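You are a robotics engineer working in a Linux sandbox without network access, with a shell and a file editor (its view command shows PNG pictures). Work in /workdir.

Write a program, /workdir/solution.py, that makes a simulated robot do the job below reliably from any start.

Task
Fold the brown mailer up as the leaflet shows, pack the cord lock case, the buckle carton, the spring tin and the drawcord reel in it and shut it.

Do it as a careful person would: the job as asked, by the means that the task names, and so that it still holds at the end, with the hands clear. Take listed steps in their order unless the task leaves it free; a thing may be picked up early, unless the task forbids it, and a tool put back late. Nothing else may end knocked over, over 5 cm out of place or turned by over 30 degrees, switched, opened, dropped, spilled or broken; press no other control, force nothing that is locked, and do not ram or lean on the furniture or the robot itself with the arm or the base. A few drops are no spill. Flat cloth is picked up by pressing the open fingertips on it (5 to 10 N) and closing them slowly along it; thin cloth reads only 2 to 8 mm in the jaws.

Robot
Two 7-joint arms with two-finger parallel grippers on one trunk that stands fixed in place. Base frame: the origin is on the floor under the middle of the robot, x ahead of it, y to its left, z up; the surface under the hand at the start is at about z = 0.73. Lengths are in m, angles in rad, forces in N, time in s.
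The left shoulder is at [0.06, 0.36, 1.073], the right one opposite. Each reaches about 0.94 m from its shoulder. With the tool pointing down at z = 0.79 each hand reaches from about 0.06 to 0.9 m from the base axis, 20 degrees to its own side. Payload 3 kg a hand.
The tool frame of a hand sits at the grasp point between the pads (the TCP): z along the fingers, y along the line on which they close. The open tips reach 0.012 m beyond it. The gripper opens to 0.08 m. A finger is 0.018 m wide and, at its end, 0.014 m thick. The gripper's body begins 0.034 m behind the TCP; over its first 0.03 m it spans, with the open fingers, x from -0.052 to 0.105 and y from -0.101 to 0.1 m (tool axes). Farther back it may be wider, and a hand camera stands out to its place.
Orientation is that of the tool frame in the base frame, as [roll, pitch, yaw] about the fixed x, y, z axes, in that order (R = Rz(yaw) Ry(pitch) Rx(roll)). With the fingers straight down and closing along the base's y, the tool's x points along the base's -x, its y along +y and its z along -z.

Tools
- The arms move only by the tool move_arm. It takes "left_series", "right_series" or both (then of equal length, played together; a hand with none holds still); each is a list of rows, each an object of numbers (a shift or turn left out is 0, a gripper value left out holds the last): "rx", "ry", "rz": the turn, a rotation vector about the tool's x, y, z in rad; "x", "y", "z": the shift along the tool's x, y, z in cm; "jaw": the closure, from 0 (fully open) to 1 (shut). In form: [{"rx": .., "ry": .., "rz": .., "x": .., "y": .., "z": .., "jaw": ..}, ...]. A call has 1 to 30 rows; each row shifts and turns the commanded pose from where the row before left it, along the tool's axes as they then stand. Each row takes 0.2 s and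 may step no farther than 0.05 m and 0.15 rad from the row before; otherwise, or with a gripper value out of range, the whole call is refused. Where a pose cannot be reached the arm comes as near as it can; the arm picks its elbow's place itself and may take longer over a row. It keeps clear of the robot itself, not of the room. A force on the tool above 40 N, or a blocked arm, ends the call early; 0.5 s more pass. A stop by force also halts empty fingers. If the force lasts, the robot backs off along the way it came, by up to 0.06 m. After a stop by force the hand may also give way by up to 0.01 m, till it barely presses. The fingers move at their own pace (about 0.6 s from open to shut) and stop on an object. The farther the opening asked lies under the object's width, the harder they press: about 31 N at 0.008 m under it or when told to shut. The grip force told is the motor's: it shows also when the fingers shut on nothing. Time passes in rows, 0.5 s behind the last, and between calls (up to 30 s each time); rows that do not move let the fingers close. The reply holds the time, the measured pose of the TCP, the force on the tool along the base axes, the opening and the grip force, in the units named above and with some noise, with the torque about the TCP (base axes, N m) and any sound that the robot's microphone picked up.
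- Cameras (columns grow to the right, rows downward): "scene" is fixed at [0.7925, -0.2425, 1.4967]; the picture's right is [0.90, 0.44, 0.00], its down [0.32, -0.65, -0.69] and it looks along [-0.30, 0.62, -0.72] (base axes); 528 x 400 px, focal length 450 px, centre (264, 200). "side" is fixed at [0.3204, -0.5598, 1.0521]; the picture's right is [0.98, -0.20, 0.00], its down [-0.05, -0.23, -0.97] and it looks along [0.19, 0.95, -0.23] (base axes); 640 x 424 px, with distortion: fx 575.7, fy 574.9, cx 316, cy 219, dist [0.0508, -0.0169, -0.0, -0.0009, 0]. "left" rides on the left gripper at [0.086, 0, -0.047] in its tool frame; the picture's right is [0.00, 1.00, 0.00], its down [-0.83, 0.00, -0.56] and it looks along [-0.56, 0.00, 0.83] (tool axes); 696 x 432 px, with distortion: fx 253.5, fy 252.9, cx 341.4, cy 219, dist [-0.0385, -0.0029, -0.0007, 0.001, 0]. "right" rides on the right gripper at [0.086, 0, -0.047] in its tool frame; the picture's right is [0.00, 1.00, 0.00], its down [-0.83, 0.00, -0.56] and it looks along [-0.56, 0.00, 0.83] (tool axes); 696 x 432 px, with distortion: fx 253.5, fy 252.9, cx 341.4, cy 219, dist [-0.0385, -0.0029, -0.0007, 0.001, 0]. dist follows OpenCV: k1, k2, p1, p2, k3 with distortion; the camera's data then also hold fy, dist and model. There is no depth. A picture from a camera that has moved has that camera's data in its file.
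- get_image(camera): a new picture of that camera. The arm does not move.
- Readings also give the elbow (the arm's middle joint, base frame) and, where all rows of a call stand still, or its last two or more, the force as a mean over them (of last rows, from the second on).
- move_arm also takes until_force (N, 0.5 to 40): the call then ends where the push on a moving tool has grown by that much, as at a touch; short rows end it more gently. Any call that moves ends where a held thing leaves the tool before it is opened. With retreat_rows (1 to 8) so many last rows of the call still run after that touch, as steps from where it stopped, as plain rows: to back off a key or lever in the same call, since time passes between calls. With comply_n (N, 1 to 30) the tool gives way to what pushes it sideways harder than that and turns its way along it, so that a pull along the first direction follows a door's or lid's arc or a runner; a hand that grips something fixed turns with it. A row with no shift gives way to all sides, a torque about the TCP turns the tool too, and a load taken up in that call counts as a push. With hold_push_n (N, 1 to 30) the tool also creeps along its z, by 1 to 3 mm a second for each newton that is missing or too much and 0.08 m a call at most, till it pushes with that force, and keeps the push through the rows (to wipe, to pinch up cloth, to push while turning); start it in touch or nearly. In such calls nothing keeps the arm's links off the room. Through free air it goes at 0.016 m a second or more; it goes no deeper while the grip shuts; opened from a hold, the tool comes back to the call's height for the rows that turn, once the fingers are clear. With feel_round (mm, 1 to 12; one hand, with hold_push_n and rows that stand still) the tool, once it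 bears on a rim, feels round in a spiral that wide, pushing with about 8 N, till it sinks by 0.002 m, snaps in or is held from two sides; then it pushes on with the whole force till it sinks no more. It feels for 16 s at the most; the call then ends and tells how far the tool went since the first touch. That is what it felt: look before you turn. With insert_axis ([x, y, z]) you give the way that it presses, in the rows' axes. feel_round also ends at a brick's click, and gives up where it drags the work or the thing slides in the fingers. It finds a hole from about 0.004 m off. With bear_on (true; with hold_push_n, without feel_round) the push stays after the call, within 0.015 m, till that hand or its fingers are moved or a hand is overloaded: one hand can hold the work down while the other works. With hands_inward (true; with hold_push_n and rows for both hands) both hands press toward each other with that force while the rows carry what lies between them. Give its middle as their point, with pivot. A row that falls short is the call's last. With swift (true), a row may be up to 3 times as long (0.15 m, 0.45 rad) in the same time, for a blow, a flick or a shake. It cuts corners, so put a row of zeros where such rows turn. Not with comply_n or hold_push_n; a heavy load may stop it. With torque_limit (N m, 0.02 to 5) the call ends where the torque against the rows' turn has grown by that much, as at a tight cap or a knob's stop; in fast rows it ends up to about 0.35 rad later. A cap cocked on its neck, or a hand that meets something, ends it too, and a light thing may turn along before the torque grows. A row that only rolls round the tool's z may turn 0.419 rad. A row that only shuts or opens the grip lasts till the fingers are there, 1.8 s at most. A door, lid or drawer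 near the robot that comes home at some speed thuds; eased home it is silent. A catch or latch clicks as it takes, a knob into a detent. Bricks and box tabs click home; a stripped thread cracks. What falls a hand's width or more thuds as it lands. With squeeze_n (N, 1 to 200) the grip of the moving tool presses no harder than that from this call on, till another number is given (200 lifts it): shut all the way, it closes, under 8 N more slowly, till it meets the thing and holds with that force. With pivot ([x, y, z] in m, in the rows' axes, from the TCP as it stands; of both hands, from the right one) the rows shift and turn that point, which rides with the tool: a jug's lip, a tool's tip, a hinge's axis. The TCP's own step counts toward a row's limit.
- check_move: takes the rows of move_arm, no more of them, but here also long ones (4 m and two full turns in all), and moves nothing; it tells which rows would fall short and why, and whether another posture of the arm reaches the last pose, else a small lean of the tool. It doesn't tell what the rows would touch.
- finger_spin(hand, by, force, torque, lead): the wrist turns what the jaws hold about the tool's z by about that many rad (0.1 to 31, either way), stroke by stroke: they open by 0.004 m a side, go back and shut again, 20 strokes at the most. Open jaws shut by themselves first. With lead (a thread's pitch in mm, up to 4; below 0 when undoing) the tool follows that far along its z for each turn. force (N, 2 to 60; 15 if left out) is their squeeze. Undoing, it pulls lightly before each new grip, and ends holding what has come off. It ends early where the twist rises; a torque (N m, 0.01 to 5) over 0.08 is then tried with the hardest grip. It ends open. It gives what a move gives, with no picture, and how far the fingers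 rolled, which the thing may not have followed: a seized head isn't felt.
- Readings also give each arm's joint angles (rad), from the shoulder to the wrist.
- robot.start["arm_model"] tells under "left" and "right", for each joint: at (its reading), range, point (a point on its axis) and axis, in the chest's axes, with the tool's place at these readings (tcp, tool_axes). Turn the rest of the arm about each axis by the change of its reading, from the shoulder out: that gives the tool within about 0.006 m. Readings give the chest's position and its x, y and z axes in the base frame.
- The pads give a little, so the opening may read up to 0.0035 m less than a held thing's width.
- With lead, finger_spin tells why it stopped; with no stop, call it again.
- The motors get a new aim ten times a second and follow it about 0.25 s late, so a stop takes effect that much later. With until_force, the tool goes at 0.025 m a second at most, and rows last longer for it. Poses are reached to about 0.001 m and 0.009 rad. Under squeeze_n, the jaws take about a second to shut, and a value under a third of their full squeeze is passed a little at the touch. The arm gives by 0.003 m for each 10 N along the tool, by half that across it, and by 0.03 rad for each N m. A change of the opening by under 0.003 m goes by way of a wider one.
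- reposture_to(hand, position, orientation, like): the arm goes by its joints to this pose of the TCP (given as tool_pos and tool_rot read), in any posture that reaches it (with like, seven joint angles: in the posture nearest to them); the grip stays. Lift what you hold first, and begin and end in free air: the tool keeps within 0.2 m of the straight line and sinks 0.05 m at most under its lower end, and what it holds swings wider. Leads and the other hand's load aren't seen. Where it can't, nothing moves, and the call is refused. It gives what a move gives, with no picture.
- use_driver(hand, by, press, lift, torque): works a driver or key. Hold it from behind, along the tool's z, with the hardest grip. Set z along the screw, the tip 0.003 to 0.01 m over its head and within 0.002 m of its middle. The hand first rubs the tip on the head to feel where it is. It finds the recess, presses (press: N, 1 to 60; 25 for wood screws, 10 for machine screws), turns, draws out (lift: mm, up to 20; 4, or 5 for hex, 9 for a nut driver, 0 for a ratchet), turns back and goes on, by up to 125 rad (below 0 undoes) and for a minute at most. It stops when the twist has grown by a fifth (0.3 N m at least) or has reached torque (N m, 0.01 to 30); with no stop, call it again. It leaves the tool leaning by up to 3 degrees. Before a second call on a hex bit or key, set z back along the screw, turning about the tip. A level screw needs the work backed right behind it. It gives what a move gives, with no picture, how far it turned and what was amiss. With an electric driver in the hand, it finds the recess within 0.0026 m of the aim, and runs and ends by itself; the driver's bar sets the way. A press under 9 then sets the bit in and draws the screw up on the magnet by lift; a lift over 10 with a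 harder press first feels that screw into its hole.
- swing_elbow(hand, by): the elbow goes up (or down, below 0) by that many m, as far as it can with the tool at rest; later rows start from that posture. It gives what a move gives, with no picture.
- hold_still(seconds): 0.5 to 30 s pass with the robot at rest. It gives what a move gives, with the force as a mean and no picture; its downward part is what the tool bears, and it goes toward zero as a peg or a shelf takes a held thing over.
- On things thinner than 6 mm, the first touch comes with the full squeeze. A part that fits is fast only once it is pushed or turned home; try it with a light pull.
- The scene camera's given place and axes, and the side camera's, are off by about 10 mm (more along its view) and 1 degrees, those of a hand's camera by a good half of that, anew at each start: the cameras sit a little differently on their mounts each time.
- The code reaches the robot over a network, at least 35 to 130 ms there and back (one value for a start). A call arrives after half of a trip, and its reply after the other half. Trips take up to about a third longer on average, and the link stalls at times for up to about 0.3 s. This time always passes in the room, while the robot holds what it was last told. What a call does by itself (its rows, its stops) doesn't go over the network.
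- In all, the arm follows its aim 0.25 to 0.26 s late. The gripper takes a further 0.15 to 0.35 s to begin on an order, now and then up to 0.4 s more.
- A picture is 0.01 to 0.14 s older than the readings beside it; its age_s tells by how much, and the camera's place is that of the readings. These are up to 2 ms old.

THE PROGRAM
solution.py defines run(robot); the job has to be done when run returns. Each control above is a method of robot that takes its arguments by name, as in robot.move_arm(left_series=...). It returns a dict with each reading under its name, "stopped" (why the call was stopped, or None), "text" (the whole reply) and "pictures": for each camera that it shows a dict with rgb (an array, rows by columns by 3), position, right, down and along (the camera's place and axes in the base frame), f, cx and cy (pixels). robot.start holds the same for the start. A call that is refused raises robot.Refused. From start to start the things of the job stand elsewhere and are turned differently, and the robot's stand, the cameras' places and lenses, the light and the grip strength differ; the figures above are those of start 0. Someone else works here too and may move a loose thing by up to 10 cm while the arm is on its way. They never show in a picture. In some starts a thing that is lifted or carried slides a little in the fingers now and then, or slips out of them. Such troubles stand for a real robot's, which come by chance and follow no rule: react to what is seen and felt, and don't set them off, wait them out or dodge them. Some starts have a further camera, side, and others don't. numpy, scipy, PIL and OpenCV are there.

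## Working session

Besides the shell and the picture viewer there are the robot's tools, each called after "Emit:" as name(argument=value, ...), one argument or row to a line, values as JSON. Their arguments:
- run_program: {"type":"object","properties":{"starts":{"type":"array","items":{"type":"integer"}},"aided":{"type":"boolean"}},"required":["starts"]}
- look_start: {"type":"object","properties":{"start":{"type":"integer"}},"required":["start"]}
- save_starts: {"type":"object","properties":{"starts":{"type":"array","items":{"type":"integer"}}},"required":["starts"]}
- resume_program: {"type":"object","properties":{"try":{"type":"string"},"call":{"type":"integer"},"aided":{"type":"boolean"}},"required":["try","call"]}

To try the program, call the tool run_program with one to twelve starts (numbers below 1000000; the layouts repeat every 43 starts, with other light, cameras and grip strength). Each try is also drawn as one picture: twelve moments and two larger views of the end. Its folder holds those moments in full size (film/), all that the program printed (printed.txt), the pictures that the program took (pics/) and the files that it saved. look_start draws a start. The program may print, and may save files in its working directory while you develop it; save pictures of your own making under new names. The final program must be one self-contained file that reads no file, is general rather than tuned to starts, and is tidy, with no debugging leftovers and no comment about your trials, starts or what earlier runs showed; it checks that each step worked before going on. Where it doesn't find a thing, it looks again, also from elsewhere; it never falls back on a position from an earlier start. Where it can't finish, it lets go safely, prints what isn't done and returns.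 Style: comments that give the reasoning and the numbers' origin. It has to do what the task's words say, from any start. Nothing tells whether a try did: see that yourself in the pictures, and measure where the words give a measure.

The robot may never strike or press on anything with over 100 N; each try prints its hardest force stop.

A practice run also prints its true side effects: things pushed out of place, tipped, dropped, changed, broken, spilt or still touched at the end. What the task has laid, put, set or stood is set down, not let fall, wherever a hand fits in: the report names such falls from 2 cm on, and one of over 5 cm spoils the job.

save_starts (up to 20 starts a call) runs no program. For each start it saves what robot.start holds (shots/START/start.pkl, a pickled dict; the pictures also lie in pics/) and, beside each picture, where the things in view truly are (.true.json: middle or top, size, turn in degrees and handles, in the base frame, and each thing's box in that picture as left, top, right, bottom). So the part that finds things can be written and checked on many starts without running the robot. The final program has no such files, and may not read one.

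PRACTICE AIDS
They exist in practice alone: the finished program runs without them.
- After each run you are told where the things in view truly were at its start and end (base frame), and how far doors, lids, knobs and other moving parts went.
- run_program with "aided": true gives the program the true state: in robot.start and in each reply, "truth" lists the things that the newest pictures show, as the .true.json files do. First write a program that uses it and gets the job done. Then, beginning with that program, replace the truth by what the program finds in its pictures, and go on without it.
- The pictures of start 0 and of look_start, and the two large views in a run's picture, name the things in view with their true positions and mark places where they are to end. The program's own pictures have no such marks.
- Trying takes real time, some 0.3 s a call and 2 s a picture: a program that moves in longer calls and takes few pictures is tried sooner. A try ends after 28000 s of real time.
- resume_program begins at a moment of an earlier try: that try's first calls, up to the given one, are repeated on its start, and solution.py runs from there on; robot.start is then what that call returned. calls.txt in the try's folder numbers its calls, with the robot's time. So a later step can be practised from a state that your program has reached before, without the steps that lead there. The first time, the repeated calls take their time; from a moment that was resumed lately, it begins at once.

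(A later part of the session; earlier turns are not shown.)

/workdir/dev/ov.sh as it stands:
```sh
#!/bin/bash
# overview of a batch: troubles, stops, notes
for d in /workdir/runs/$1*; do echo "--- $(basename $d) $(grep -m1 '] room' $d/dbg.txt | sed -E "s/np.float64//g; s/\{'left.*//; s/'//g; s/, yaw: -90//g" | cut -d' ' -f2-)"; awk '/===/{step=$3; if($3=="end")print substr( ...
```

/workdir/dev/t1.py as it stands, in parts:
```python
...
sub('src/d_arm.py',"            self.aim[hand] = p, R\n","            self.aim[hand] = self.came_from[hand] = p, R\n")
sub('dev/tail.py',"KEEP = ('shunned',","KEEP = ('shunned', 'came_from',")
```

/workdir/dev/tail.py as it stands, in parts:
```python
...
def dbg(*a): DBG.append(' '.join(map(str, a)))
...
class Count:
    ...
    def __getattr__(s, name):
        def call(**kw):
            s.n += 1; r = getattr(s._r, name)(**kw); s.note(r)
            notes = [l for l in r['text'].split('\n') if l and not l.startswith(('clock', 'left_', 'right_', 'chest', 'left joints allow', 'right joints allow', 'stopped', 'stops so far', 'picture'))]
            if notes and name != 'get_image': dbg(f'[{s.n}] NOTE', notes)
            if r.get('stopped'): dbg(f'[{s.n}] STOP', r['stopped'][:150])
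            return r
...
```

```bash
cd /workdir; python3 - <<'E'
p='dev/tail.py'; s=open(p).read()
s=s.replace("""            if notes and name != 'get_image': dbg""","""            hard = [l for l in notes if l.startswith('hardest press')]
            if hard == s.__dict__.get('hard', []): notes = [l for l in notes if l not in hard]
            elif hard: s.hard = hard
            if notes and name != 'get_image': dbg""")
open(p,'w').write(s)
E
for d in runs/075*; do python3 - $d <<'E'
import sys
p=sys.argv[1]+'/dbg.txt'; out=[]; last=None
for l in open(p):
    if "NOTE ['hardest" in l:
        k=l.split('NOTE')[1]
        if k==last: continue
        last=k
    out.append(l)
open(p,'w').writelines(out)
E
done; dev/ov.sh 075 | cut -c1-200
```

```text
--- 075_start113 room 256.0 602.0 688.0 {x: (353.0), y: 82.0} {x: (488.0), y: 82.0} 
  2: [50] NOTE ['the left forearm leant on something, up to 50 N', 'hardest press of base, trunk or arm so far: 36 N']
  2: [50] STOP stopped in row 28 (left hand): the arm was blocked (forearm on something outside)
  2: raising the front wall: stopped in row 28 (left hand): the arm was blocked (forearm on something outside)
  2: [51] NOTE ['the left forearm leant on something, up to 21 N', 'hardest press of base, trunk or arm so far: 36 N']
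  2: [51] STOP stopped in row 1 (left hand): the arm was blocked (forearm on something outside)
  2: [52] NOTE ['the left forearm leant on something, up to 7 N', 'hardest press of base, trunk or arm so far: 36 N']
  2: [53] NOTE ['hardest press of base, trunk or arm so far: 36 N']
  2: [71] STOP stopped in row 8 (left hand): the force on the tool passed its limit at 40 N 
  2: raising the front wall: stopped in row 8 (left hand): the force on the tool passed its limit at 40 N 
  7: [258] NOTE ['heard: click, click', 'hardest press of base, trunk or arm so far: 36 N']
  8: [291] NOTE ['heard: click, click', 'hardest press of base, trunk or arm so far: 36 N']
  16: shutting the lid: the lid has not stayed shut
  16: shutting the lid: the lid has not stayed shut
[462] === end t=845 real 622 B=85? rbe=90? L=96? rO=90 rW=94 lbe=89 rP=82 F=88? lW=94 lO=90 lfe=90 lP=95 lI=85 rfe=90? T=83? rI=98 M(-0,-1,1) y0 t0
--- 075_start124 room 354.0 600.0 858.0 {x: 420, y: 80.0} {x: 490, y: 80.0} 
[394] === end t=735 real 544 B=86? L=94? lbe=89 lW=95 T=85? rbe=90? rW=94 lO=90 lP=93 rO=90 F=88? rfe=90 rP=83 rI=96 lfe=90? lI=86 M(-0,-1,1) y-0 t0
--- 075_start125 room 254.0 652.0 722.0 {x: (387.0), y: 132.0} {x: 490, y: 132.0} 
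  11: [293] STOP stopped in row 4 (left hand): the force on the tool passed its limit at 40 N 
  11: packing the buckle carton: stopped in row 4 (left hand): the force on the tool passed its limit at 40 N 
[397] === end t=734 real 522 rI=94 lW=93 rP=85 rO=90 lbe=90 rfe=90? rbe=90? lI=91 lP=88 B=91? L=91? lO=90 F=89? rW=96 lfe=90 T=88? M(1,-0,1) y0 t0
--- 075_start126 room 304.0 548.0 768.0 {x: 420, y: 28.0} {x: 490, y: 28.0} 
  2: [33] STOP stopped in row 1 (right hand): the force on the tool passed its limit at 40 N 
[383] === end t=720 real 539 lI=86 lP=94 lO=90 lfe=90? lbe=89 F=89? lW=94 B=86? rO=90 rbe=90? rP=84 rfe=90 rI=95 L=94? T=85? rW=94 M(-1,-1,1) y-0 t0
--- 075_start127 room 254.0 600.0 730.0 {x: (395.0), y: 80.0} {x: 490, y: 80.0} 
[373] === end t=710 real 540 lbe=90 B=89? lO=90 lP=87 lW=93 L=92? lI=92 lfe=90 F=89? rbe=90? rO=90 rfe=90? rP=82 rI=97 T=87? rW=95 M(0,-1,1) y0 t0
--- 075_start128 room 256.0 548.0 746.0 {x: (411.0), y: 28.0} {x: 490, y: 28.0} 
[373] === end t=700 real 509 F=90? B=86? rO=90 lO=90 rfe=90? rbe=90? rP=93 lfe=90 lbe=89 lP=88 lI=92 L=95? rW=94 T=84? lW=95 rI=86 M(-0,-0,1) y-0 t0
--- 075_start129 room 304.0 650.0 766.0 {x: 420, y: 130.0} {x: 490, y: 130.0} 
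[375] === end t=732 real 527 rbe=90? rW=94 rI=97 rP=82 rO=90 L=94? B=87? T=85? rfe=90? lI=92 lbe=90 lO=90 lW=94 lP=88 F=88? lfe=90 M(-1,1,1) y0 t0
--- 075_start130 room 306.0 602.0 762.0 {x: 420, y: 82.0} {x: 490, y: 82.0} 
[369] === end t=698 real 511 rW=95 rbe=89 rO=90 rP=83 L=97? rI=96 B=85? T=82? lI=91 rfe=90 lbe=89? lO=90 lW=92 lP=88 F=89? lfe=90? M(1,-0,1) y0 t0
--- 075_start131 room 354.0 552.0 836.0 {x: 420, y: 32.0} {x: 490, y: 32.0} 
[388] === end t=720 real 524 rO=90 rbe=90? rP=85 rI=95 B=85? rfe=90? rW=95 F=89? L=96? lO=90 lfe=90 lbe=89 lP=88 lI=91 lW=95 T=83? M(0,-1,1) y-0 t0
--- 075_start132 room 304.0 702.0 798.0 {x: 420, y: 182.0} {x: 490, y: 182.0} 
  2: [33] STOP stopped in row 1 (right hand): the force on the tool passed its limit at 40 N 
[402] === end t=757 real 559 lW=94 L=91? lbe=90 B=90? T=89? rW=94 lO=90 lP=88 rbe=90? rO=90 F=89? rP=86 lI=92 rI=93 rfe=90? lfe=90 M(1,-1,1) y0 t0
--- 075_start133 room 356.0 550.0 814.0 {x: 420, y: 30.0} {x: 491.0, y: 30.0} 
  3: bending the back crease: the front stands at 118 degrees
  5: folding in the left ears: the mailer does not look as it should
  6: [173] STOP stopped in row 7 (right hand): the force on the tool passed its limit at 40 N 
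  6: folding in the right ears: the right back ear stands at 5 degrees
[408] === end t=788 real 584 B=86? rbe=90? L=95? rO=90 rW=94 rP=87 rI=92 lbe=90 F=89? rfe=90? lO=90 lfe=90 lP=95 T=84? lW=96 lI=85 M(-0,-2,2) y0 t0
--- 075_start134 room 256.0 650.0 724.0 {x: (381.0), y: 130.0} {x: 490, y: 130.0} 
  2: [46] NOTE ['the right forearm leant on something, up to 75 N']
  2: [46] STOP stopped (right hand): the arm was blocked (hand on something outside)
  2: raising the front wall: stopped (right hand): the arm was blocked (hand on something outside)
  2: [47] NOTE ['the right forearm leant on something, up to 6 N']
  2: [47] STOP stopped in row 7 (left hand): the arm was blocked (arm near the other arm)
  2: [48] NOTE ['right hand out of reach, approached as far as the arm can: row 2 (row 2: the arm would meet the other arm; short by 0.02 m and 0
  2: [50] NOTE ['right hand out of reach, approached as far as the arm can: row 5 (row 5: the arm would meet the other arm; short by 0.007 m and 
[417] === end t=766 real 558 rbe=90? rW=96 lI=86 rP=90 rO=90 rI=89 B=86? lP=94 lbe=89 L=96? lO=90 lW=96 F=89? lfe=90 rfe=90? T=83? M(-0,-1,1) y0 t0
```

```bash
cd /workdir; cat src/a_geo.py src/d_arm.py
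```

```text
import re
from contextlib import suppress

import cv2
import numpy as np
from scipy.spatial.transform import Rotation

# ---------------------------------------------------------------- geometry
# Lengths are in mm and angles in degrees; only the robot's calls use m and rad.
# A pose is (position, rotation matrix); a waypoint may add the jaws' opening.

X, Y, Z = np.eye(3)
TABLE = 730.0


class Trouble(Exception):
    """A step's check failed; the step is let go of and tried again."""


class OutOfReach(Trouble):
    """No posture follows the way; it may help to set the mailer more exactly in its place."""


def vec(*parts):
    return np.array(parts, float)


def sin(angle):
    return np.sin(np.radians(angle))


def cos(angle):
    return np.cos(np.radians(angle))


def wrap(angle):
    return (angle + 180) % 360 - 180


def unit(v):
    return np.asarray(v, float) / np.linalg.norm(v)


def rot(axis, angle):
    x, y, z = unit(axis)
    k = np.array([[0, -z, y], [z, 0, -x], [-y, x, 0]])
    return np.eye(3) + sin(angle) * k + (1 - cos(angle)) * k @ k


def axes(along, closing):
    """Tool axes from the way the fingers point and the line on which they close."""
    z = unit(along)
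    y = unit(closing - z * (closing @ z))
    return np.column_stack([np.cross(y, z), y, z])


def down(camera):
    """Fingers straight down, with the hand's camera on the given side."""
    return axes(-Z, np.cross(-Z, camera))


def lean(toward, angle):
    """Tips the top of the hand toward a level direction."""
    return rot(np.cross(Z, toward), angle)


def upright(R):
    """R, turned the shortest way till the fingers point down, but by 45 degrees at most."""
    axis = np.cross(R[:, 2], -Z)
    size = np.linalg.norm(axis)
    return R if size < 1e-6 else rot(axis, min(45, np.degrees(np.arctan2(size, -R[2, 2])))) @ R


def between(a, b, step, turn, least=1):
    """Evenly spaced poses after a, up to b, at most step mm and turn rad apart."""
    (p, R), (q, Q) = a[:2], b[:2]
    spin = Rotation.from_matrix(R.T @ Q).as_rotvec()
    n = max(least, int(np.ceil(max(np.linalg.norm(q - p) / step, np.linalg.norm(spin) / turn) - 1e-6)))
    return [(p + (q - p) * i / n, R @ Rotation.from_rotvec(spin * i / n).as_matrix()) for i in range(1, n + 1)]


def moved(waypoint, x=0, y=0, z=0):
    return (waypoint[0] + vec(x, y, z), *waypoint[1:])


def backed_off(waypoint):
    """60 mm back along the fingers, and a little higher."""
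    p, R = waypoint[:2]
    return p + 10 * Z - 60 * R[:, 2], R


def on_side(side, way):
    """Waypoints written for the mailer's right side (+1), mirrored for its left (-1)."""
    S = np.diag([side, 1.0, 1.0])
    return [(S @ w[0], S @ w[1] @ np.diag([1.0, side, 1.0]), *w[2:]) for w in way]


def touching(point, R, spot, opening=None):
    """The waypoint at which the hand's own `spot` (tool axes) lies at `point`."""
    return point - R @ vec(*spot), R, opening


def gap(balls, others):
    """The least distance to the other balls, for each set of balls; balls are (centres, radii)."""
    (centres, radii), (places, sizes) = balls, others
    places = places.reshape(-1, 3)
    squares = (centres ** 2).sum(2)[:, :, None] + (places ** 2).sum(1) - 2 * centres @ places.T
    return (np.sqrt(np.maximum(squares, 0)) - radii[:, None] - np.resize(sizes, len(places))).min((1, 2))


# ---------------------------------------------------------------- the mailer
# Mailer frame: origin under the middle of the base, x along the base's long side,
# y toward the lid. The outline was measured in pictures of the flat blank; the card
# is 3 mm thick and its creases lie in its middle plane.

HALF_CARD = 1.5


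def both_halves(half):
    return half + [(-x, y) for x, y in reversed(half)]


def panel_table():
    """name: (panel it hangs on, way out from its crease, crease's distance, flat outline)."""
    panels = {
        'base': (None, -Y, -55.5, both_halves([(93.4, -55.5), (93.4, 55.5)])),
        'front': ('base', -Y, 55.5, both_halves([(0, -102.5), (8, -106), (11, -113), (90, -113), (90, -55.5)])),
        'back': ('base', Y, 55.5, both_halves([(90, 55.5), (90, 113.5)])),
        'lid': ('back', Y, 113.5, both_halves([(82, 113.5), (82, 221.1)])),
        'tuck': ('lid', Y, 221.1, both_halves([(76.7, 221.1), (76.7, 253), (73, 263), (65, 270.5), (55, 272.5)])),
    }
    ear = [(90, 58.5), (140, 58.5), (140, 96), (116, 110), (90, 110.7)]
    inner = [(158.1, 52.3), (213, 49.7), (213, 42), (216, 37), (216, 21), (213, 15)]
    wing = [(82, 115), (100, 124), (110, 133), (120, 146), (130, 163), (130, 197.5), (82, 214.7)]
    for name, s in (('left', -1), ('right', 1)):
        for part, parent, crease, outline in (
                ('front ear', 'front', 90, [(x, -y) for x, y in ear]),
                ('back ear', 'back', 90, ear),
                ('outer wall', 'base', 93.4, [(93.4, -56.5), (151.3, -56.5), (151.3, 56.5), (93.4, 56.5)]),
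                ('wall top', name + ' outer wall', 151.3, [(151.3, -53), (158.1, -53), (158.1, 53), (151.3, 53)]),
                ('inner wall', name + ' wall top', 158.1, inner + [(x, -y) for x, y in reversed(inner)]),
                ('wing', 'lid', 82, wing)):
            panels[f'{name} {part}'] = (parent, s * X, crease, [(s * x, y) for x, y in outline])
    return panels


PANELS = panel_table()


def placed(state):
    """Each panel's rotation and shift from the flat blank to the base frame.

    A state holds the mailer's 'x', 'y' and 'yaw', and the angle of each crease that is bent.
    The base's own angle is how far the lid's weight has rocked it back, about the back crease.
    """
    frames = {None: (rot(Z, state['yaw']), vec(state['x'], state['y'], TABLE))}
    for name, (parent, out, crease, _) in PANELS.items():
        R, t = frames[parent]
        if state.get(name):
            bend, hinge = rot(np.cross(out, Z), state[name]), crease * out + HALF_CARD * Z
            R, t = R @ bend, t + R @ (hinge - bend @ hinge)
        frames[name] = R, t
    del frames[None]
    return frames


def panel_points(spacing=None):
    """Each panel's corners, or points along its edges, on both faces of the card."""
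    points = {}
    for name, (*_, outline) in PANELS.items():
        a = np.array(outline, float)
        if spacing:
            edges = zip(a, np.roll(a, -1, 0))
            a = np.array([p + (q - p) * (i + 0.5) / n for p, q in edges
                          for n in [int(np.linalg.norm(q - p) / spacing)] for i in range(n)])
        points[name] = np.vstack([np.c_[a, np.full(len(a), z)] for z in (0, 2 * HALF_CARD)])
    return points


def in_room(points, state):
    """Points given for each panel, as one array in the base frame."""
    return np.vstack([points[name] @ R.T + t for name, (R, t) in placed(state).items()])


# ---------------------------------------------------------------- the arms

OTHER = {'left': 'right', 'right': 'left'}
SIDE = {'left': -1, 'right': 1}  # the side of the mailer that each hand works on
TIP = 12.2  # the fingertips reach this far beyond the TCP; they are 18 wide and 13.5 thick

# The hand as balls in the tool frame (x, y, z, radius): body, camera, wrist and, last, three for the fingers.
HAND = np.array([(0, y, z, r) for y in (-78, -40, 0, 40, 78) for z, r in ((-54, 26), (-78, 31))]
                + [(94, 0, -59, 22), (60, 0, -78, 12), (-40, 0, -60, 22), (0, -68, -122, 30), (0, 90, -100, 20)]
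                + [(0, 0, -125, 48), (0, 0, -170, 50), (0, 0, -215, 55), (0, 0, -250, 50)]
                + [(0, 0, -8, 22), (0, -45, -12, 22), (0, 45, -12, 22)], float)
# The balls on the arm: three on its column, two on its shoulder, then upper arm, elbow, forearm and wrist.
LINK_RADII = vec(85, 72, 72, 72, 72, 70, 70, 85, 80, 65, 60, 50, 55, 55, 45, 45, 60)
UPPER_ARM, WRIST, FLANGE, FINGERS = 5, 12, 17, -3  # where these parts begin among an arm's balls


def hand_balls(p, R):
    return p[:, None] + HAND[:, :3] @ R.transpose(0, 2, 1), HAND[:, 3]


def some(balls, first, end):
    return balls[0][:, first:end], balls[1][first:end]


def damped_step(Jt, error):
    return (Jt @ np.linalg.solve(Jt.transpose(0, 2, 1) @ Jt + 4e-4 * np.eye(6), error[:, :, None]))[:, :, 0]


class Arm:
    """One arm's kinematics in the base frame, for many postures (rows of joint angles) at once."""

    def __init__(self, model, chest, chest_axes):
        C = np.array(chest_axes).T
        self.zero = np.array(model['at'])
        self.low, self.high = np.array(model['range']).T
        self.points, self.tcp = ((np.array(model[key]) @ C.T + chest) * 1000 for key in ('point', 'tcp'))
        self.axes = np.array([unit(C @ axis) for axis in model['axis']])
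        self.tool = Rotation.from_matrix(C @ np.array(model['tool_axes']).T).as_matrix()
        self.skew = np.array([np.cross(np.eye(3), axis) for axis in self.axes])

    def forward(self, q):
        """The tool's position and axes, and each joint's point and axis."""
        angles = (q - self.zero)[:, :, None, None]
        turns = np.eye(3) + np.sin(angles) * self.skew + (1 - np.cos(angles)) * (self.skew @ self.skew)
        R, t, points, directions = np.broadcast_to(np.eye(3), (len(q), 3, 3)), np.zeros((len(q), 3)), [], []
        for i in range(7):
            points.append(R @ self.points[i] + t)
            directions.append(R @ self.axes[i])
            R = R @ turns[:, i]
            t = points[-1] - R @ self.points[i]
        return R @ self.tcp + t, R @ self.tool, np.stack(points, 1), np.stack(directions, 1)

    def solve(self, q, p, R, rounds=4):
        """Damped least squares toward the pose; returns the postures and how far each stays off (mm)."""
        for k in range(rounds + 1):
            at, turned, points, directions = self.forward(q)
            error = np.hstack([(p - at) / 1000, Rotation.from_matrix(R @ turned.transpose(0, 2, 1)).as_rotvec()])
            if k == rounds or np.abs(error).max() < 2e-4:
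                break
            Jt = np.concatenate([np.cross(directions, (at[:, None] - points) / 1000), directions], 2)
            change = damped_step(Jt, error)
            # A joint at the end of its range is left out, so that the others make up for it.
            stuck = np.where(change > 0, q >= self.high, q <= self.low)
            if stuck.any():
                change = damped_step(Jt * ~stuck[:, :, None], error)
            q = np.clip(q + change / np.maximum(1, 2 * np.abs(change).max(1, keepdims=True)), self.low, self.high)
        return q, 1000 * np.linalg.norm(error[:, :3], axis=1) + 100 * np.linalg.norm(error[:, 3:], axis=1)

    def postures(self, p, R):
        """Different postures that reach the pose, from seeds with the elbow swung round and the wrist turned."""
        x, y, _ = p - self.points[0]
        bearing = np.arctan2(y, x) * self.axes[0][2]
        seeds = [[bearing + swing, 0.3, -0.8 * swing, 2.0, 0, 0.8, wrist]
                 for swing in np.arange(-1.6, 1.7, 0.4) for wrist in (-2.9, -0.8, 1.3)]
        q, error = self.solve(np.clip(seeds, self.low, self.high), p, R, 25)
        kept = []
        for posture in q[error < 0.5]:
            if all(np.abs(posture - other).max() > 0.15 for other in kept):
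                kept.append(posture)
        return np.array(kept).reshape(-1, 7)

    def balls(self, q):
        """The arm's links, from the shoulder on, and the hand."""
        p, R, points, directions = self.forward(q.reshape(-1, 7))
        shoulder, elbow, wrist = points[:, 1], points[:, 3], points[:, 5]
        forearm = directions[:, 4] * np.sign(np.sum(directions[:, 4] * (wrist - elbow), 1))[:, None]
        links = [shoulder - below * Z for below in (290, 200, 110)] + [shoulder + s * directions[:, 1] for s in (-65, 65)]
        links += [(shoulder + points[:, 2]) / 2, points[:, 2], elbow + 45 * directions[:, 3], elbow - 45 * directions[:, 3],
                  wrist - 280 * forearm, wrist - 200 * forearm, wrist - 170 * forearm - 55 * directions[:, 5]]
        links += [wrist - back * forearm + aside * directions[:, 5] for back in (0, 100) for aside in (-55, 55)] + [wrist]
        centres, radii = hand_balls(p, R)
        return np.concatenate([np.stack(links, 1), centres], 1), np.r_[LINK_RADII, radii]

    def own_clearance(self, balls):
        """The least distance from the trunk, of the links from the table and of the hand from the shoulder."""
        centres, radii = balls
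        trunk = np.hypot(centres[:, :, 0] + 30, centres[:, :, 1]) - 40 - radii
        table = centres[:, :, 2] - TABLE - 20 - radii
        shoulder = np.linalg.norm(centres - vec(*self.points[0, :2], 1000), axis=2) - 90 - radii
        return np.hstack([trunk[:, UPPER_ARM:], table[:, UPPER_ARM:FLANGE], shoulder[:, WRIST:]]).min(1)


UNREACHABLE = 150  # the cost of a way that no posture can follow


def passed(start, goal):
    """The postures that a swing passes, for each row of starts and goals."""
    return start[:, None] + (goal - start)[:, None] * np.linspace(0.06, 0.94, 19)[:, None]


class Hands:
    """Moves the hands along waypoints, which are given in each hand's own frame of work."""

    def __init__(self, robot):
        self.robot, self.reply = robot, robot.start
        start = robot.start
        self.arm = {hand: Arm(start['arm_model'][hand], start['chest position'], start['chest axes']) for hand in OTHER}
        # Rows are steps from the commanded pose, so that pose is kept track of.
        self.aim = {hand: self.measured(hand) for hand in OTHER}
        self.came_from = dict(self.aim)  # where the last swing ended: a way out if the hand is held up
        self.frame = {hand: (np.eye(3), TABLE * Z) for hand in OTHER}
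        self.room = None
        self.high = 200  # the height at which the hands travel
        self.gripped_at = dict.fromkeys(OTHER, np.inf)  # the height at which the jaws last gripped
        self.clicks = 0
        self.shunned = {hand: [] for hand in OTHER}  # postures in which the arm was held up

    # ---- readings

    def measured(self, hand):
        return (np.array(self.reply[hand + '_tool_pos']) * 1000,
                Rotation.from_euler('xyz', self.reply[hand + '_tool_rot']).as_matrix())

    def joints(self, hand):
        return np.array([self.reply[hand + '_joint angles']])

    def balls(self, hand):
        return self.arm[hand].balls(self.joints(hand))

    def width(self, hand):
        return self.reply[hand + '_width'] * 1000

    def force(self, hand):
        return self.frame[hand][0].T @ self.reply[hand + '_ft_force']

    def to_base(self, hand, waypoint):
        R, t = self.frame[hand]
        return t + R @ waypoint[0], R @ waypoint[1]

    def to_frame(self, hand, pose):
        R, t = self.frame[hand]
        return R.T @ (pose[0] - t), R.T @ pose[1]

    def pose(self, hand):
        return self.to_frame(hand, self.aim[hand])

    def short(self, hand):
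        """How far the hand is held back from its commanded place."""
        return self.to_frame(hand, self.measured(hand))[0] - self.pose(hand)[0]

    def set_frame(self, hand, place):
        self.frame[hand] = rot(Z, place['yaw']), vec(place['x'], place['y'], TABLE)

    # ---- straight moves

    def rows(self, ways, step, turn):
        """For each row: the number of the waypoint it leads to, each hand's row, and where the hands then are."""
        rows, at = [], {hand: self.aim[hand] for hand in ways}
        for number, waypoints in enumerate(zip(*ways.values())):
            goals = [self.to_base(hand, waypoint) for hand, waypoint in zip(ways, waypoints)]
            count = max(len(between(at[hand], goal, step, turn)) for hand, goal in zip(ways, goals))
            for poses in zip(*[between(at[hand], goal, step, turn, count) for hand, goal in zip(ways, goals)]):
                row = {}
                for hand, waypoint, pose in zip(ways, waypoints, poses):
                    (p, R), at[hand] = at[hand], pose
                    values = np.r_[R.T @ (pose[0] - p) / 10, Rotation.from_matrix(R.T @ pose[1]).as_rotvec()]
                    row[hand] = dict(zip(('x', 'y', 'z', 'rx', 'ry', 'rz'), values.tolist()))
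                    if len(waypoint) > 2 and waypoint[2] is not None:
                        row[hand]['jaw'] = float(np.clip(1 - waypoint[2] / 80, 0, 1))
                rows.append((number, row, dict(at)))
        return rows

    def together(self, ways, step=45, turn=0.145, again=2, **options):
        """Moves each given hand along its way, at most step mm and turn rad to a row."""
        rows = self.rows(ways, step, turn)
        for first in range(0, len(rows), 30):
            part = rows[first:first + 30]
            if 'left' in ways and self.room:
                self.keep_elbow_off_wall([at['left'] for _, _, at in part])
            self.reply = self.robot.move_arm(**{hand + '_series': [row[hand] for _, row, _ in part] for hand in ways},
                                             **options)
            self.clicks += self.reply['text'].count('click')
            self.aim.update(part[-1][2])
            if self.reply['stopped']:
                return self.after_stop(ways, part, step, turn, again, options)
        for hand in ways:
            if np.linalg.norm(self.short(hand)) > 17:
                self.take_aim(ways)
                self.shun([hand])
                raise Trouble(f'the {hand} hand fell short')

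    def keep_elbow_off_wall(self, poses):
        """The elbow drifts as the hand moves. Where it would meet the wall, it is first swung up and away."""
        for _ in range(6):
            series = [self.joints('left')]
            for pose in poses:
                series.append(self.arm['left'].solve(series[-1], *pose)[0])
            clearance = self.room.clearance(some(self.arm['left'].balls(np.vstack(series)), UPPER_ARM, WRIST))
            if clearance.min() > min(3, clearance[0] - 1):
                return
            self.reply = self.robot.swing_elbow(hand='left', by=0.012)
        self.shun(['left'])
        raise Trouble('the left elbow would meet the wall')

    def shun(self, hands):
        for hand in hands:
            self.shunned[hand].append(self.joints(hand))

    def take_aim(self, hands):
        self.aim.update({hand: self.measured(hand) for hand in hands})

    def after_stop(self, ways, part, step, turn, again, options):
        """A stop sets the commanded poses to where the hands are. A jolt passes, so the move is taken up again."""
        why, meant = self.reply['stopped'], dict(self.aim)
        self.take_aim(OTHER)
        if 'blocked' in why:
            self.shun(ways)
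        # Card that gives way in the jaws is reported as having left them.
        gave_way = 'left the tool' in why and all(self.width(hand) > 1.5 for hand in OTHER if f'{hand} hand' in why)
        if not (again > 0 and 'force' in why or again > -4 and gave_way):
            raise Trouble(why)
        row = re.search(r'row (\d+)', why)
        number = min(part[:int(row[1])] if row else part,
                     key=lambda row: sum(np.linalg.norm(row[2][hand][0] - self.aim[hand][0]) for hand in ways))[0]
        for hand in set(OTHER) - set(ways):
            if np.linalg.norm(meant[hand][0] - self.aim[hand][0]) > 3:
                self.go(hand, [self.to_frame(hand, meant[hand])], step=4, again=0)
        self.together({hand: way[number:] for hand, way in ways.items()}, step, turn, again - 1, **options)

    def go(self, hand, way, **options):
        self.together({hand: way}, **options)

    def grip(self, hand, opening, squeeze=200):
        self.go(hand, [(*self.pose(hand), opening)], squeeze_n=squeeze)
        self.gripped_at[hand] = self.pose(hand)[0][2]

    def shift(self, hand, *shifts, **options):
        p, R = self.pose(hand)
        self.go(hand, [(p + shift, R) for shift in np.cumsum(shifts, axis=0)], **options)

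    def press(self, hand, newtons):
        """Sinks till the hand bears on the work with about this force; the arm gives by 1 mm for each 3 N or so."""
        for _ in range(4):
            missing = newtons - self.force(hand)[2]
            depth = min(5, missing / 3.3, 12 - self.short(hand)[2])
            if depth < 1:
                return
            self.shift(hand, -depth * Z, 0 * Z, step=2)

    def rise(self, hand):
        """Straight up, and upright once it is clear: leaning, the wrist might come too near the shoulder."""
        p, R = self.pose(hand)
        if p[2] < self.high - 1:
            way = [(vec(p[0], p[1], min(p[2] + 45, self.high)), R), self.over((p, R))]
            try:
                self.go(hand, way)
            except Trouble:
                self.go(hand, way[1:] if self.give_way(OTHER[hand]) else [self.to_frame(hand, self.came_from[hand])])

    def give_way(self, hand):
        """If the hand is aloft and near the other arm, it moves off by 100 mm; tells whether it did."""
        (ours, radii), (theirs, sizes) = self.balls(hand), self.balls(OTHER[hand])
        apart = ours[0, WRIST:, None] - theirs[0]
        gaps = np.linalg.norm(apart, axis=2) - radii[WRIST:, None] - sizes
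        if gaps.min() > 60 or self.pose(hand)[0][2] < self.high - 20:
            return False
        away = unit(apart.reshape(-1, 3)[gaps.argmin()] * vec(1, 1, 0))
        self.shift(hand, self.frame[hand][0].T @ (100 * away))
        return True

    def wait(self, seconds):
        self.reply = self.robot.hold_still(seconds=seconds)

    # ---- choosing postures
    # Straight moves keep the posture that they begin in, so each way begins with a swing to the
    # posture that follows it best: clear of the joints' limits, the room and the other arm.

    def over(self, waypoint):
        return vec(*waypoint[0][:2], max(self.high, waypoint[0][2])), upright(waypoint[1])

    def crowding(self, hand, q, others):
        """The cost of coming near anything, for each series of postures."""
        balls = self.arm[hand].balls(q)
        cost = np.maximum(0, 20 - self.arm[hand].own_clearance(balls)) ** 2 / 60
        if self.room:
            # The robot keeps clear of itself, but not of the room.
            clearance = self.room.clearance(some(balls, UPPER_ARM, FINGERS))
            cost += np.maximum(0, 25 - clearance) ** 2 / 60 + UNREACHABLE * (clearance < -5)
        if others:
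            # It stops at a gap of 5 mm or less between these balls.
            apart = gap(balls, others)
            cost += np.maximum(0, 40 - apart) ** 2 / 200 + 1.5 * np.maximum(0, 14 - apart)
        return cost.reshape(len(q), -1).max(1)

    def plan(self, hand, way, others=None, leave_room=None):
        """The best series of postures for the way, beginning and ending above it, and its cost.

        others: balls to keep clear of all the way; leave_room: balls that the other arm sweeps afterward.
        """
        arm, at = self.arm[hand], self.to_base(hand, self.over(way[0]))
        series = [arm.postures(*at)]
        if not len(series[0]):
            return None, np.inf
        cost = np.zeros(len(series[0]))
        ends = []
        for waypoint in [*way, backed_off(way[-1]), self.over(backed_off(way[-1]))]:
            for at in between(at, self.to_base(hand, waypoint), 60, 0.25):
                q, error = arm.solve(series[-1], *at)
                cost = np.maximum(cost, np.where(error > 1, 30 * error, 0))
                series.append(q)
            ends.append(len(series) - 1)
        q, now = np.stack(series, 1), self.joints(hand)
        slack = np.minimum(q - arm.low, arm.high - q).min(1)
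        cost += 200 * (np.maximum(0, 0.25 - slack) ** 2).sum(1)
        # A joint that jumps tells of a singular pose; the arm itself tends to keep its third joint near 0.
        cost += 20 * np.maximum(0, np.abs(np.diff(q, axis=1)).max((1, 2)) - 0.45) + 2 * np.abs(q[:, :, 2]).mean(1)
        # With the wrist straight, the elbow has to swing to turn the hand, and it is hard to tell how far.
        cost += 20 * np.maximum(0, 0.3 - np.abs(q[:, :, 5]).min(1))
        cost += 10 * sum(np.abs(q - bad).max(2).min(1) < 0.3 for bad in self.shunned[hand])
        # A crowded swing to the start counts for little, since a detour can be taken.
        cost += 0.2 * np.abs(q[:, 0] - now).max(1) + np.minimum(4, self.swing_cost(hand, now, q[:, 0], others)[0])
        cost += self.crowding(hand, q, others)
        if leave_room:
            cost += self.crowding(hand, q[:, ends[-3], None], leave_room)
        return q[np.argmin(cost)], cost.min()

    def swing_cost(self, hand, start, goal, others):
        """For each row of starts and goals: the swing's cost, and the tool's least height on the way."""
        arm, q = self.arm[hand], passed(start, goal)
        p = arm.forward(q.reshape(-1, 7))[0].reshape(len(q), -1, 3) - TABLE * Z
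        cost, lowest = self.crowding(hand, q, others), p[:, :, 2].min(1)
        if self.room:
            # Rather than let the tool sink by 50 mm or stray by 200, the robot takes a way of its own, some
            # 100 mm off this one. The postures looked at leave out the ends, and so show 3/4 of either.
            sinks = lowest < p[:, [0, -1], 2].min(1) - 37
            strays = np.linalg.norm(p[:, p.shape[1] // 2] - p[:, [0, -1]].mean(1), axis=1) > 150
            clearance = self.room.clearance(some(arm.balls(q), UPPER_ARM, FINGERS)).reshape(len(q), -1).min(1)
            cost += (sinks | strays) * np.maximum(0, 100 - clearance) / 5
        return cost, lowest

    def detour(self, hand, goal, others):
        """The postures to swing through: the goal, and before it one raised or turned aside if that gives more room."""
        arm, now, goal = self.arm[hand], self.joints(hand), goal[None]
        direct = self.swing_cost(hand, now, goal, others)[0][0]
        if direct < 1.5:
            return goal
        vias = [now + share * (goal - now) + vec(turn, -lift, 0, bend, 0, 0, 0) for share in (0, 0.5, 1)
                for turn in (-0.7, 0, 0.7) for lift in (-0.4, 0, 0.4, 0.8) for bend in (-0.5, 0, 0.4)]
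        # Where only the elbow swings round, the tool sinks halfway; there it may just be lifted.
        halfway = passed(now, goal)[0, 5:14:2]
        p, R = arm.forward(halfway)[:2]
        vias += [arm.solve(halfway, p + vec(50, 0, lift), R, 8)[0] for lift in (100, 160, 220, 280)]
        vias = np.clip(np.vstack(vias), arm.low + 0.1, arm.high - 0.1)
        costs, lowest = zip(self.swing_cost(hand, now, vias, others), self.swing_cost(hand, vias, goal, others))
        cost = 1 + np.maximum(*costs) + np.maximum(0, self.high - 30 - np.minimum(*lowest))
        if min(direct, cost.min()) > UNREACHABLE:
            raise Trouble(f'the {hand} arm has no room to swing')
        return goal if direct < cost.min() else np.vstack([vias[np.argmin(cost)], goal])

    def swing(self, hand, way, leave_room=None):
        """Brings the hand above the way's start."""
        self.rise(hand)
        others = self.balls(OTHER[hand])
        series, cost = self.plan(hand, way, others, leave_room)
        if cost > UNREACHABLE:
            raise OutOfReach(f'the {hand} arm cannot reach')
        postures = self.detour(hand, series[0], others)
        for q, p, R in zip(postures, *self.arm[hand].forward(postures)[:2]):
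            self.reply = self.robot.reposture_to(hand=hand, position=(p / 1000).tolist(), like=q.tolist(),
                                                 orientation=Rotation.from_matrix(R).as_euler('xyz').tolist())
            self.aim[hand] = self.came_from[hand] = p, R
            if self.reply['stopped']:
                self.take_aim(OTHER)
                raise Trouble(self.reply['stopped'])

    def sweep(self, hand, way):
        """The balls that the arm would sweep along the way."""
        q, _ = self.plan(hand, way)
        return None if q is None else self.arm[hand].balls(q)
```

```bash
cd /workdir; cat src/e_bot.py src/h_run.py
```

```text
# ---------------------------------------------------------------- hands and eyes together

ROOM = {'x': 0, 'y': 0, 'yaw': 0}  # the base frame, as a frame of work
FITS = 0.6  # a right fit has at least this share of the mailer's outline on an edge in the picture


def distance(a, b):
    return np.hypot(a['x'] - b['x'], a['y'] - b['y'])


def near(a, b, reach, turn):
    return distance(a, b) < reach and abs(wrap(a['yaw'] - b['yaw'])) < turn


def fit_mailer(shots, state, loose, doubt):
    """The state that fits the shots, and how well. The loose creases may be 5 degrees off, those in doubt more."""
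    spread = {**dict.fromkeys(loose, 5), 'x': 12, 'y': 12, 'yaw': 4, **doubt}
    fit = fine_fit(shots, state, spread)
    if doubt or fit[1] < 0.8:
        # A wall that leans toward the camera looks much like one that leans away, so the state that is
        # expected stands unless another fits clearly better.
        other = fine_fit(shots, rough_fit(shots, state, {k: v / 2 for k, v in spread.items()}, 3)[0], spread)
        if other[1] > fit[1] + 0.03 or overlap(shots, other[0]) > overlap(shots, fit[0]) + 60:
            fit = other
    if fit[1] < FITS:
        # Someone may have moved it by 100 mm.
        shifts = range(-120, 121, 30)
        starts = [{**state, 'x': state['x'] + x, 'y': state['y'] + y, 'yaw': state['yaw'] + yaw}
                  for x in shifts for y in shifts for yaw in range(-45, 46, 15)]
        for start in sorted(starts, key=lambda start: -overlap(shots, start))[:3]:
            start = rough_fit(shots, start, {'x': 16, 'y': 16, 'yaw': 8}, 3)[0]
            fit = max(fit, fine_fit(shots, rough_fit(shots, start, spread, 3)[0], spread), key=lambda fit: fit[1])
    return fit


class Bot(Hands):
    """Keeps track of the mailer, the items and what each hand holds."""

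    def __init__(self, robot):
        super().__init__(robot)
        self.mount = {hand: np.zeros(6) for hand in OTHER}
        self.casts = {hand: [] for hand in OTHER}
        self.state, self.items, self.holding, self.packed = None, {}, {}, []
        self.settled = set()  # creases that are held in place or hidden, and so no longer looked for
        self.first_place = self.place = None
        self.leeway = 20  # how far the mailer may lie from its place of work

    def shot(self, hand, picture=None):
        picture = picture or self.robot.get_image(camera=hand)['pictures'][hand]
        (p, R), half = self.measured(hand), self.width(hand) / 2
        fingers = [(p + R @ vec(0, side * (half + y), z), radius)
                   for side in (-1, 1) for y, z, radius in ((7, 3, 19), (10, -14, 21), (14, -30, 24))]
        centres, radii = self.balls(OTHER[hand])
        return Shot(picture, self.mount[hand], self.casts[hand], fingers + list(zip(centres[0], radii)))

    def expect(self, values):
        self.state = {**self.state, **values}
        # A swing may sink by 50 mm, and the fingertips are to pass 20 mm above the card.
        self.high = max(200, in_room(CORNERS, self.state)[:, 2].max() - TABLE + TIP + 70)

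    def settle(self, angles):
        self.expect(angles)
        self.settled.update(angles)

    def loose(self):
        return [name for name in self.state if name in PANELS and name not in self.settled]

    def look(self, hands, doubt=None):
        """Finds the mailer anew with these hands' cameras; their frames of work follow it."""
        state, share = fit_mailer([self.shot(hand) for hand in hands], self.state, self.loose(), doubt or {})
        if share < FITS:
            raise Trouble('the mailer does not look as it should')
        self.expect(state)
        for hand in hands:
            self.set_frame(hand, state)

    def check(self, hand, creases):
        """Looks whether the creases rest as they should; each comes with its usual, least and greatest angle."""
        self.expect({name: angles[0] for name, angles in creases.items()})
        self.look([hand], {name: 30 for name in creases})
        for name, (_, least, greatest) in creases.items():
            if not least < self.state[name] < greatest:
                raise Trouble(f'the {name} stands at {self.state[name]:.0f} degrees')

    def clear_for(self, hand, way):
        """Parks the other hand if it is idle and in the way."""
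        other = OTHER[hand]
        if other not in self.holding and self.plan(hand, way, self.balls(other))[1] > self.plan(hand, way)[1] + 1:
            self.park(other, self.sweep(hand, way))

    def approach(self, hand, way, leave_room=None):
        """Takes the hand to the way's start, with a last look from above it."""
        self.release(hand)
        self.set_frame(hand, self.state)
        self.clear_for(hand, way)
        self.swing(hand, way, leave_room)
        before = self.state
        self.look([hand])
        if not near(before, self.state, 20, 6):
            raise Trouble('the mailer has moved')
        self.go(hand, way[:1])

    def park(self, hand, leave_room=None):
        """Draws the hand back to its own side."""
        self.release(hand)
        self.set_frame(hand, ROOM)
        y = min(480, self.room.wall - 150) if hand == 'left' else -380
        ways = [[(vec(x, y, z), down(camera))] for x, z, camera in ((320, 380, -X), (330, 560, -X), (640, 420, -X))]
        others = self.balls(OTHER[hand])
        self.swing(hand, min(ways, key=lambda way: self.plan(hand, way, others, leave_room)[1]), leave_room)

    def release(self, hand):
        """Takes the push off a held wall, opens and backs off along the fingers."""
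        held = self.holding.pop(hand, None)
        if held:
            p, R = self.pose(hand)
            # A side wall that is not seated uncurls, and would hook on a finger that stayed near.
            opening = 80 if held == 'side wall' else min(80, max(50, self.width(hand) + 14))
            self.go(hand, [(p + 5 * Z, R, opening)] * 4 + [backed_off((p + 5 * Z, R))], step=25)

    def set_down(self, hand):
        """What the jaws hold aloft is lowered to where it was gripped, or till it bears on something."""
        p, R = self.pose(hand)
        if self.width(hand) > 1.5 and self.reply[hand + '_finger_force'] > 5 and p[2] > self.gripped_at[hand] + 10:
            with suppress(Trouble):
                self.go(hand, [(vec(p[0], p[1], self.gripped_at[hand]), R)], step=10, again=0, until_force=8)

    def let_go(self):
        """Frees both hands, whatever they were at."""
        for hand in OTHER:
            try:
                self.set_down(hand)
                if self.pose(hand)[0][2] < self.high - 1:
                    self.holding.setdefault(hand, 'something')
                self.release(hand)
                self.rise(hand)
            except (Trouble, self.robot.Refused):
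                self.take_aim(OTHER)

    def look_from_both_sides(self):
        for hand in OTHER:
            self.set_frame(hand, self.place)
            way = on_side(SIDE[hand], [(vec(200, -10, 310), down(X))])
            self.clear_for(hand, way)
            self.swing(hand, way)
        self.look(OTHER, dict.fromkeys(self.loose(), 30))

    # ---- the items

    def table_area(self):
        return self.room.edge, 950, self.place['y'] - 150, self.room.wall

    def spot(self, name, shots, area):
        """Notes the item's place, if any of the shots shows it."""
        found = [find_item(name, shot, self.room, self.state, area) for shot in shots]
        found = [item for item in found if item]
        if found:
            self.items[name] = max(found, key=lambda item: item['score'])
        return bool(found)

    def search(self, name):
        """Looks for the item from one place after another."""
        self.release('left')
        self.set_frame('left', ROOM)
        x, y = self.room.edge, self.room.wall
        for place, camera in (((x + 130, y - 200), -X), ((x + 300, y - 130), Y), ((x + 300, y - 300), -Y),
                              ((x + 130, y - 450), -X)):
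            way = [(vec(*place, 310), down(camera))]
            self.clear_for('left', way)
            self.swing('left', way)
            if self.spot(name, [self.shot('left')], self.table_area()):
                return
        raise Trouble(f'the {name} is nowhere to be seen')


def survey(bot):
    """Finds the blank, the room and the items, and sets the hand cameras right.

    A camera's offset on its mount turns with the hand, so views from opposite sides tell it.
    """
    shots = [bot.shot(hand) for hand in OTHER]
    blank = find_blank(shots)
    if blank is None:
        raise Trouble('no blank in sight')
    bot.room = Room(shots, blank)
    middle = vec(blank['x'] - 54 * sin(blank['yaw']), blank['y'] + 54 * cos(blank['yaw']), 0)
    middle = np.minimum(middle, vec(min(510, bot.room.foot(middle[1]) - 200), 130, 0))  # within both arms' reach
    for hand, offset, camera in (('right', vec(0, 60, 310), Y), ('right', vec(0, -90, 220), -Y),
                                 ('right', vec(-30, -300, 310), -Y), ('left', vec(0, 90, 220), Y),
                                 ('left', vec(0, -10, 310), -Y)):
        bot.set_frame(hand, ROOM)
        bot.swing(hand, [(middle + offset, down(camera))])
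        shots.append(bot.shot(hand))
    bot.swing('left', [(vec(bot.room.edge + 150, bot.room.wall - 210, 310), down(-X))])
    shots.append(bot.shot('left'))
    blank, share = find_blank(shots[2:]) or blank, 0
    for _ in range(2):
        blank, share = fine_fit(shots, blank, {'x': 50, 'y': 50, 'yaw': 20}, list(bot.mount.values()))
    if share < 0.75:
        for mount in bot.mount.values():
            mount[:] = 0
        raise Trouble('the views of the blank do not agree')
    bot.state, bot.room = blank, Room(shots, blank)
    # The mailer is worked on with its lid away from the robot, 520 mm from the wall: that leaves the left arm
    # and the items their room. The arms have most play 490 mm ahead. Lying flat it needs 335 mm to the leaflet.
    y = bot.room.wall - 520
    foot = bot.room.foot(y + vec(-130, -60, 0, 60, 130)).min()
    x = min(max(490, bot.room.edge + 135), foot - 200)
    bot.place = {'x': x, 'y': y, 'yaw': -90}
    bot.first_place = {**bot.place, 'x': min(max(420, bot.room.edge + 35), foot - 335)}
    for name in ITEMS:
        if not bot.spot(name, [shots[0], shots[-1]], bot.table_area()):
            bot.search(name)


# ---------------------------------------------------------------- the job

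STEPS = [('finding the things', survey),
         ('making room', make_room),
         ('raising the front wall', raise_front),
         ('bending the back crease', tip_up_base),
         ('raising the back wall', raise_back),
         ('folding in the left ears', lambda bot: prepare_side(bot, 'left')),
         ('folding in the right ears', lambda bot: prepare_side(bot, 'right')),
         ('rolling in the right wall', roll_right),
         ('rolling in the left wall', roll_left),
         *[(f'packing the {name}', lambda bot, name=name: pack(bot, name)) for name in PACKING],
         ('bending the tuck', bend_tuck),
         ('bending the left wing', lambda bot: bend_wing(bot, 'left')),
         ('bending the right wing', lambda bot: bend_wing(bot, 'right')),
         ('shutting the lid', shut_lid)]
ATTEMPTS = 6


def achieve(bot, name, step):
    """Tries a step till its checks pass; before each new attempt the hands let go and the mailer is found anew."""
    bot.leeway = 20
    for attempt in range(ATTEMPTS):
        try:
            if attempt and bot.place:
                bot.look_from_both_sides()
            step(bot)
            return True
        except (Trouble, bot.robot.Refused) as trouble:
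            print(f'{name}: {trouble}')
            bot.let_go()
            if isinstance(trouble, OutOfReach):
                bot.leeway = 7
    return False


def run(robot):
    bot = Bot(robot)
    for number, (name, step) in enumerate(STEPS):
        if not achieve(bot, name, step):
            print('Not done:', ', '.join(name for name, _ in STEPS[number:]))
            return
    print('The mailer is folded, packed and shut.')
```

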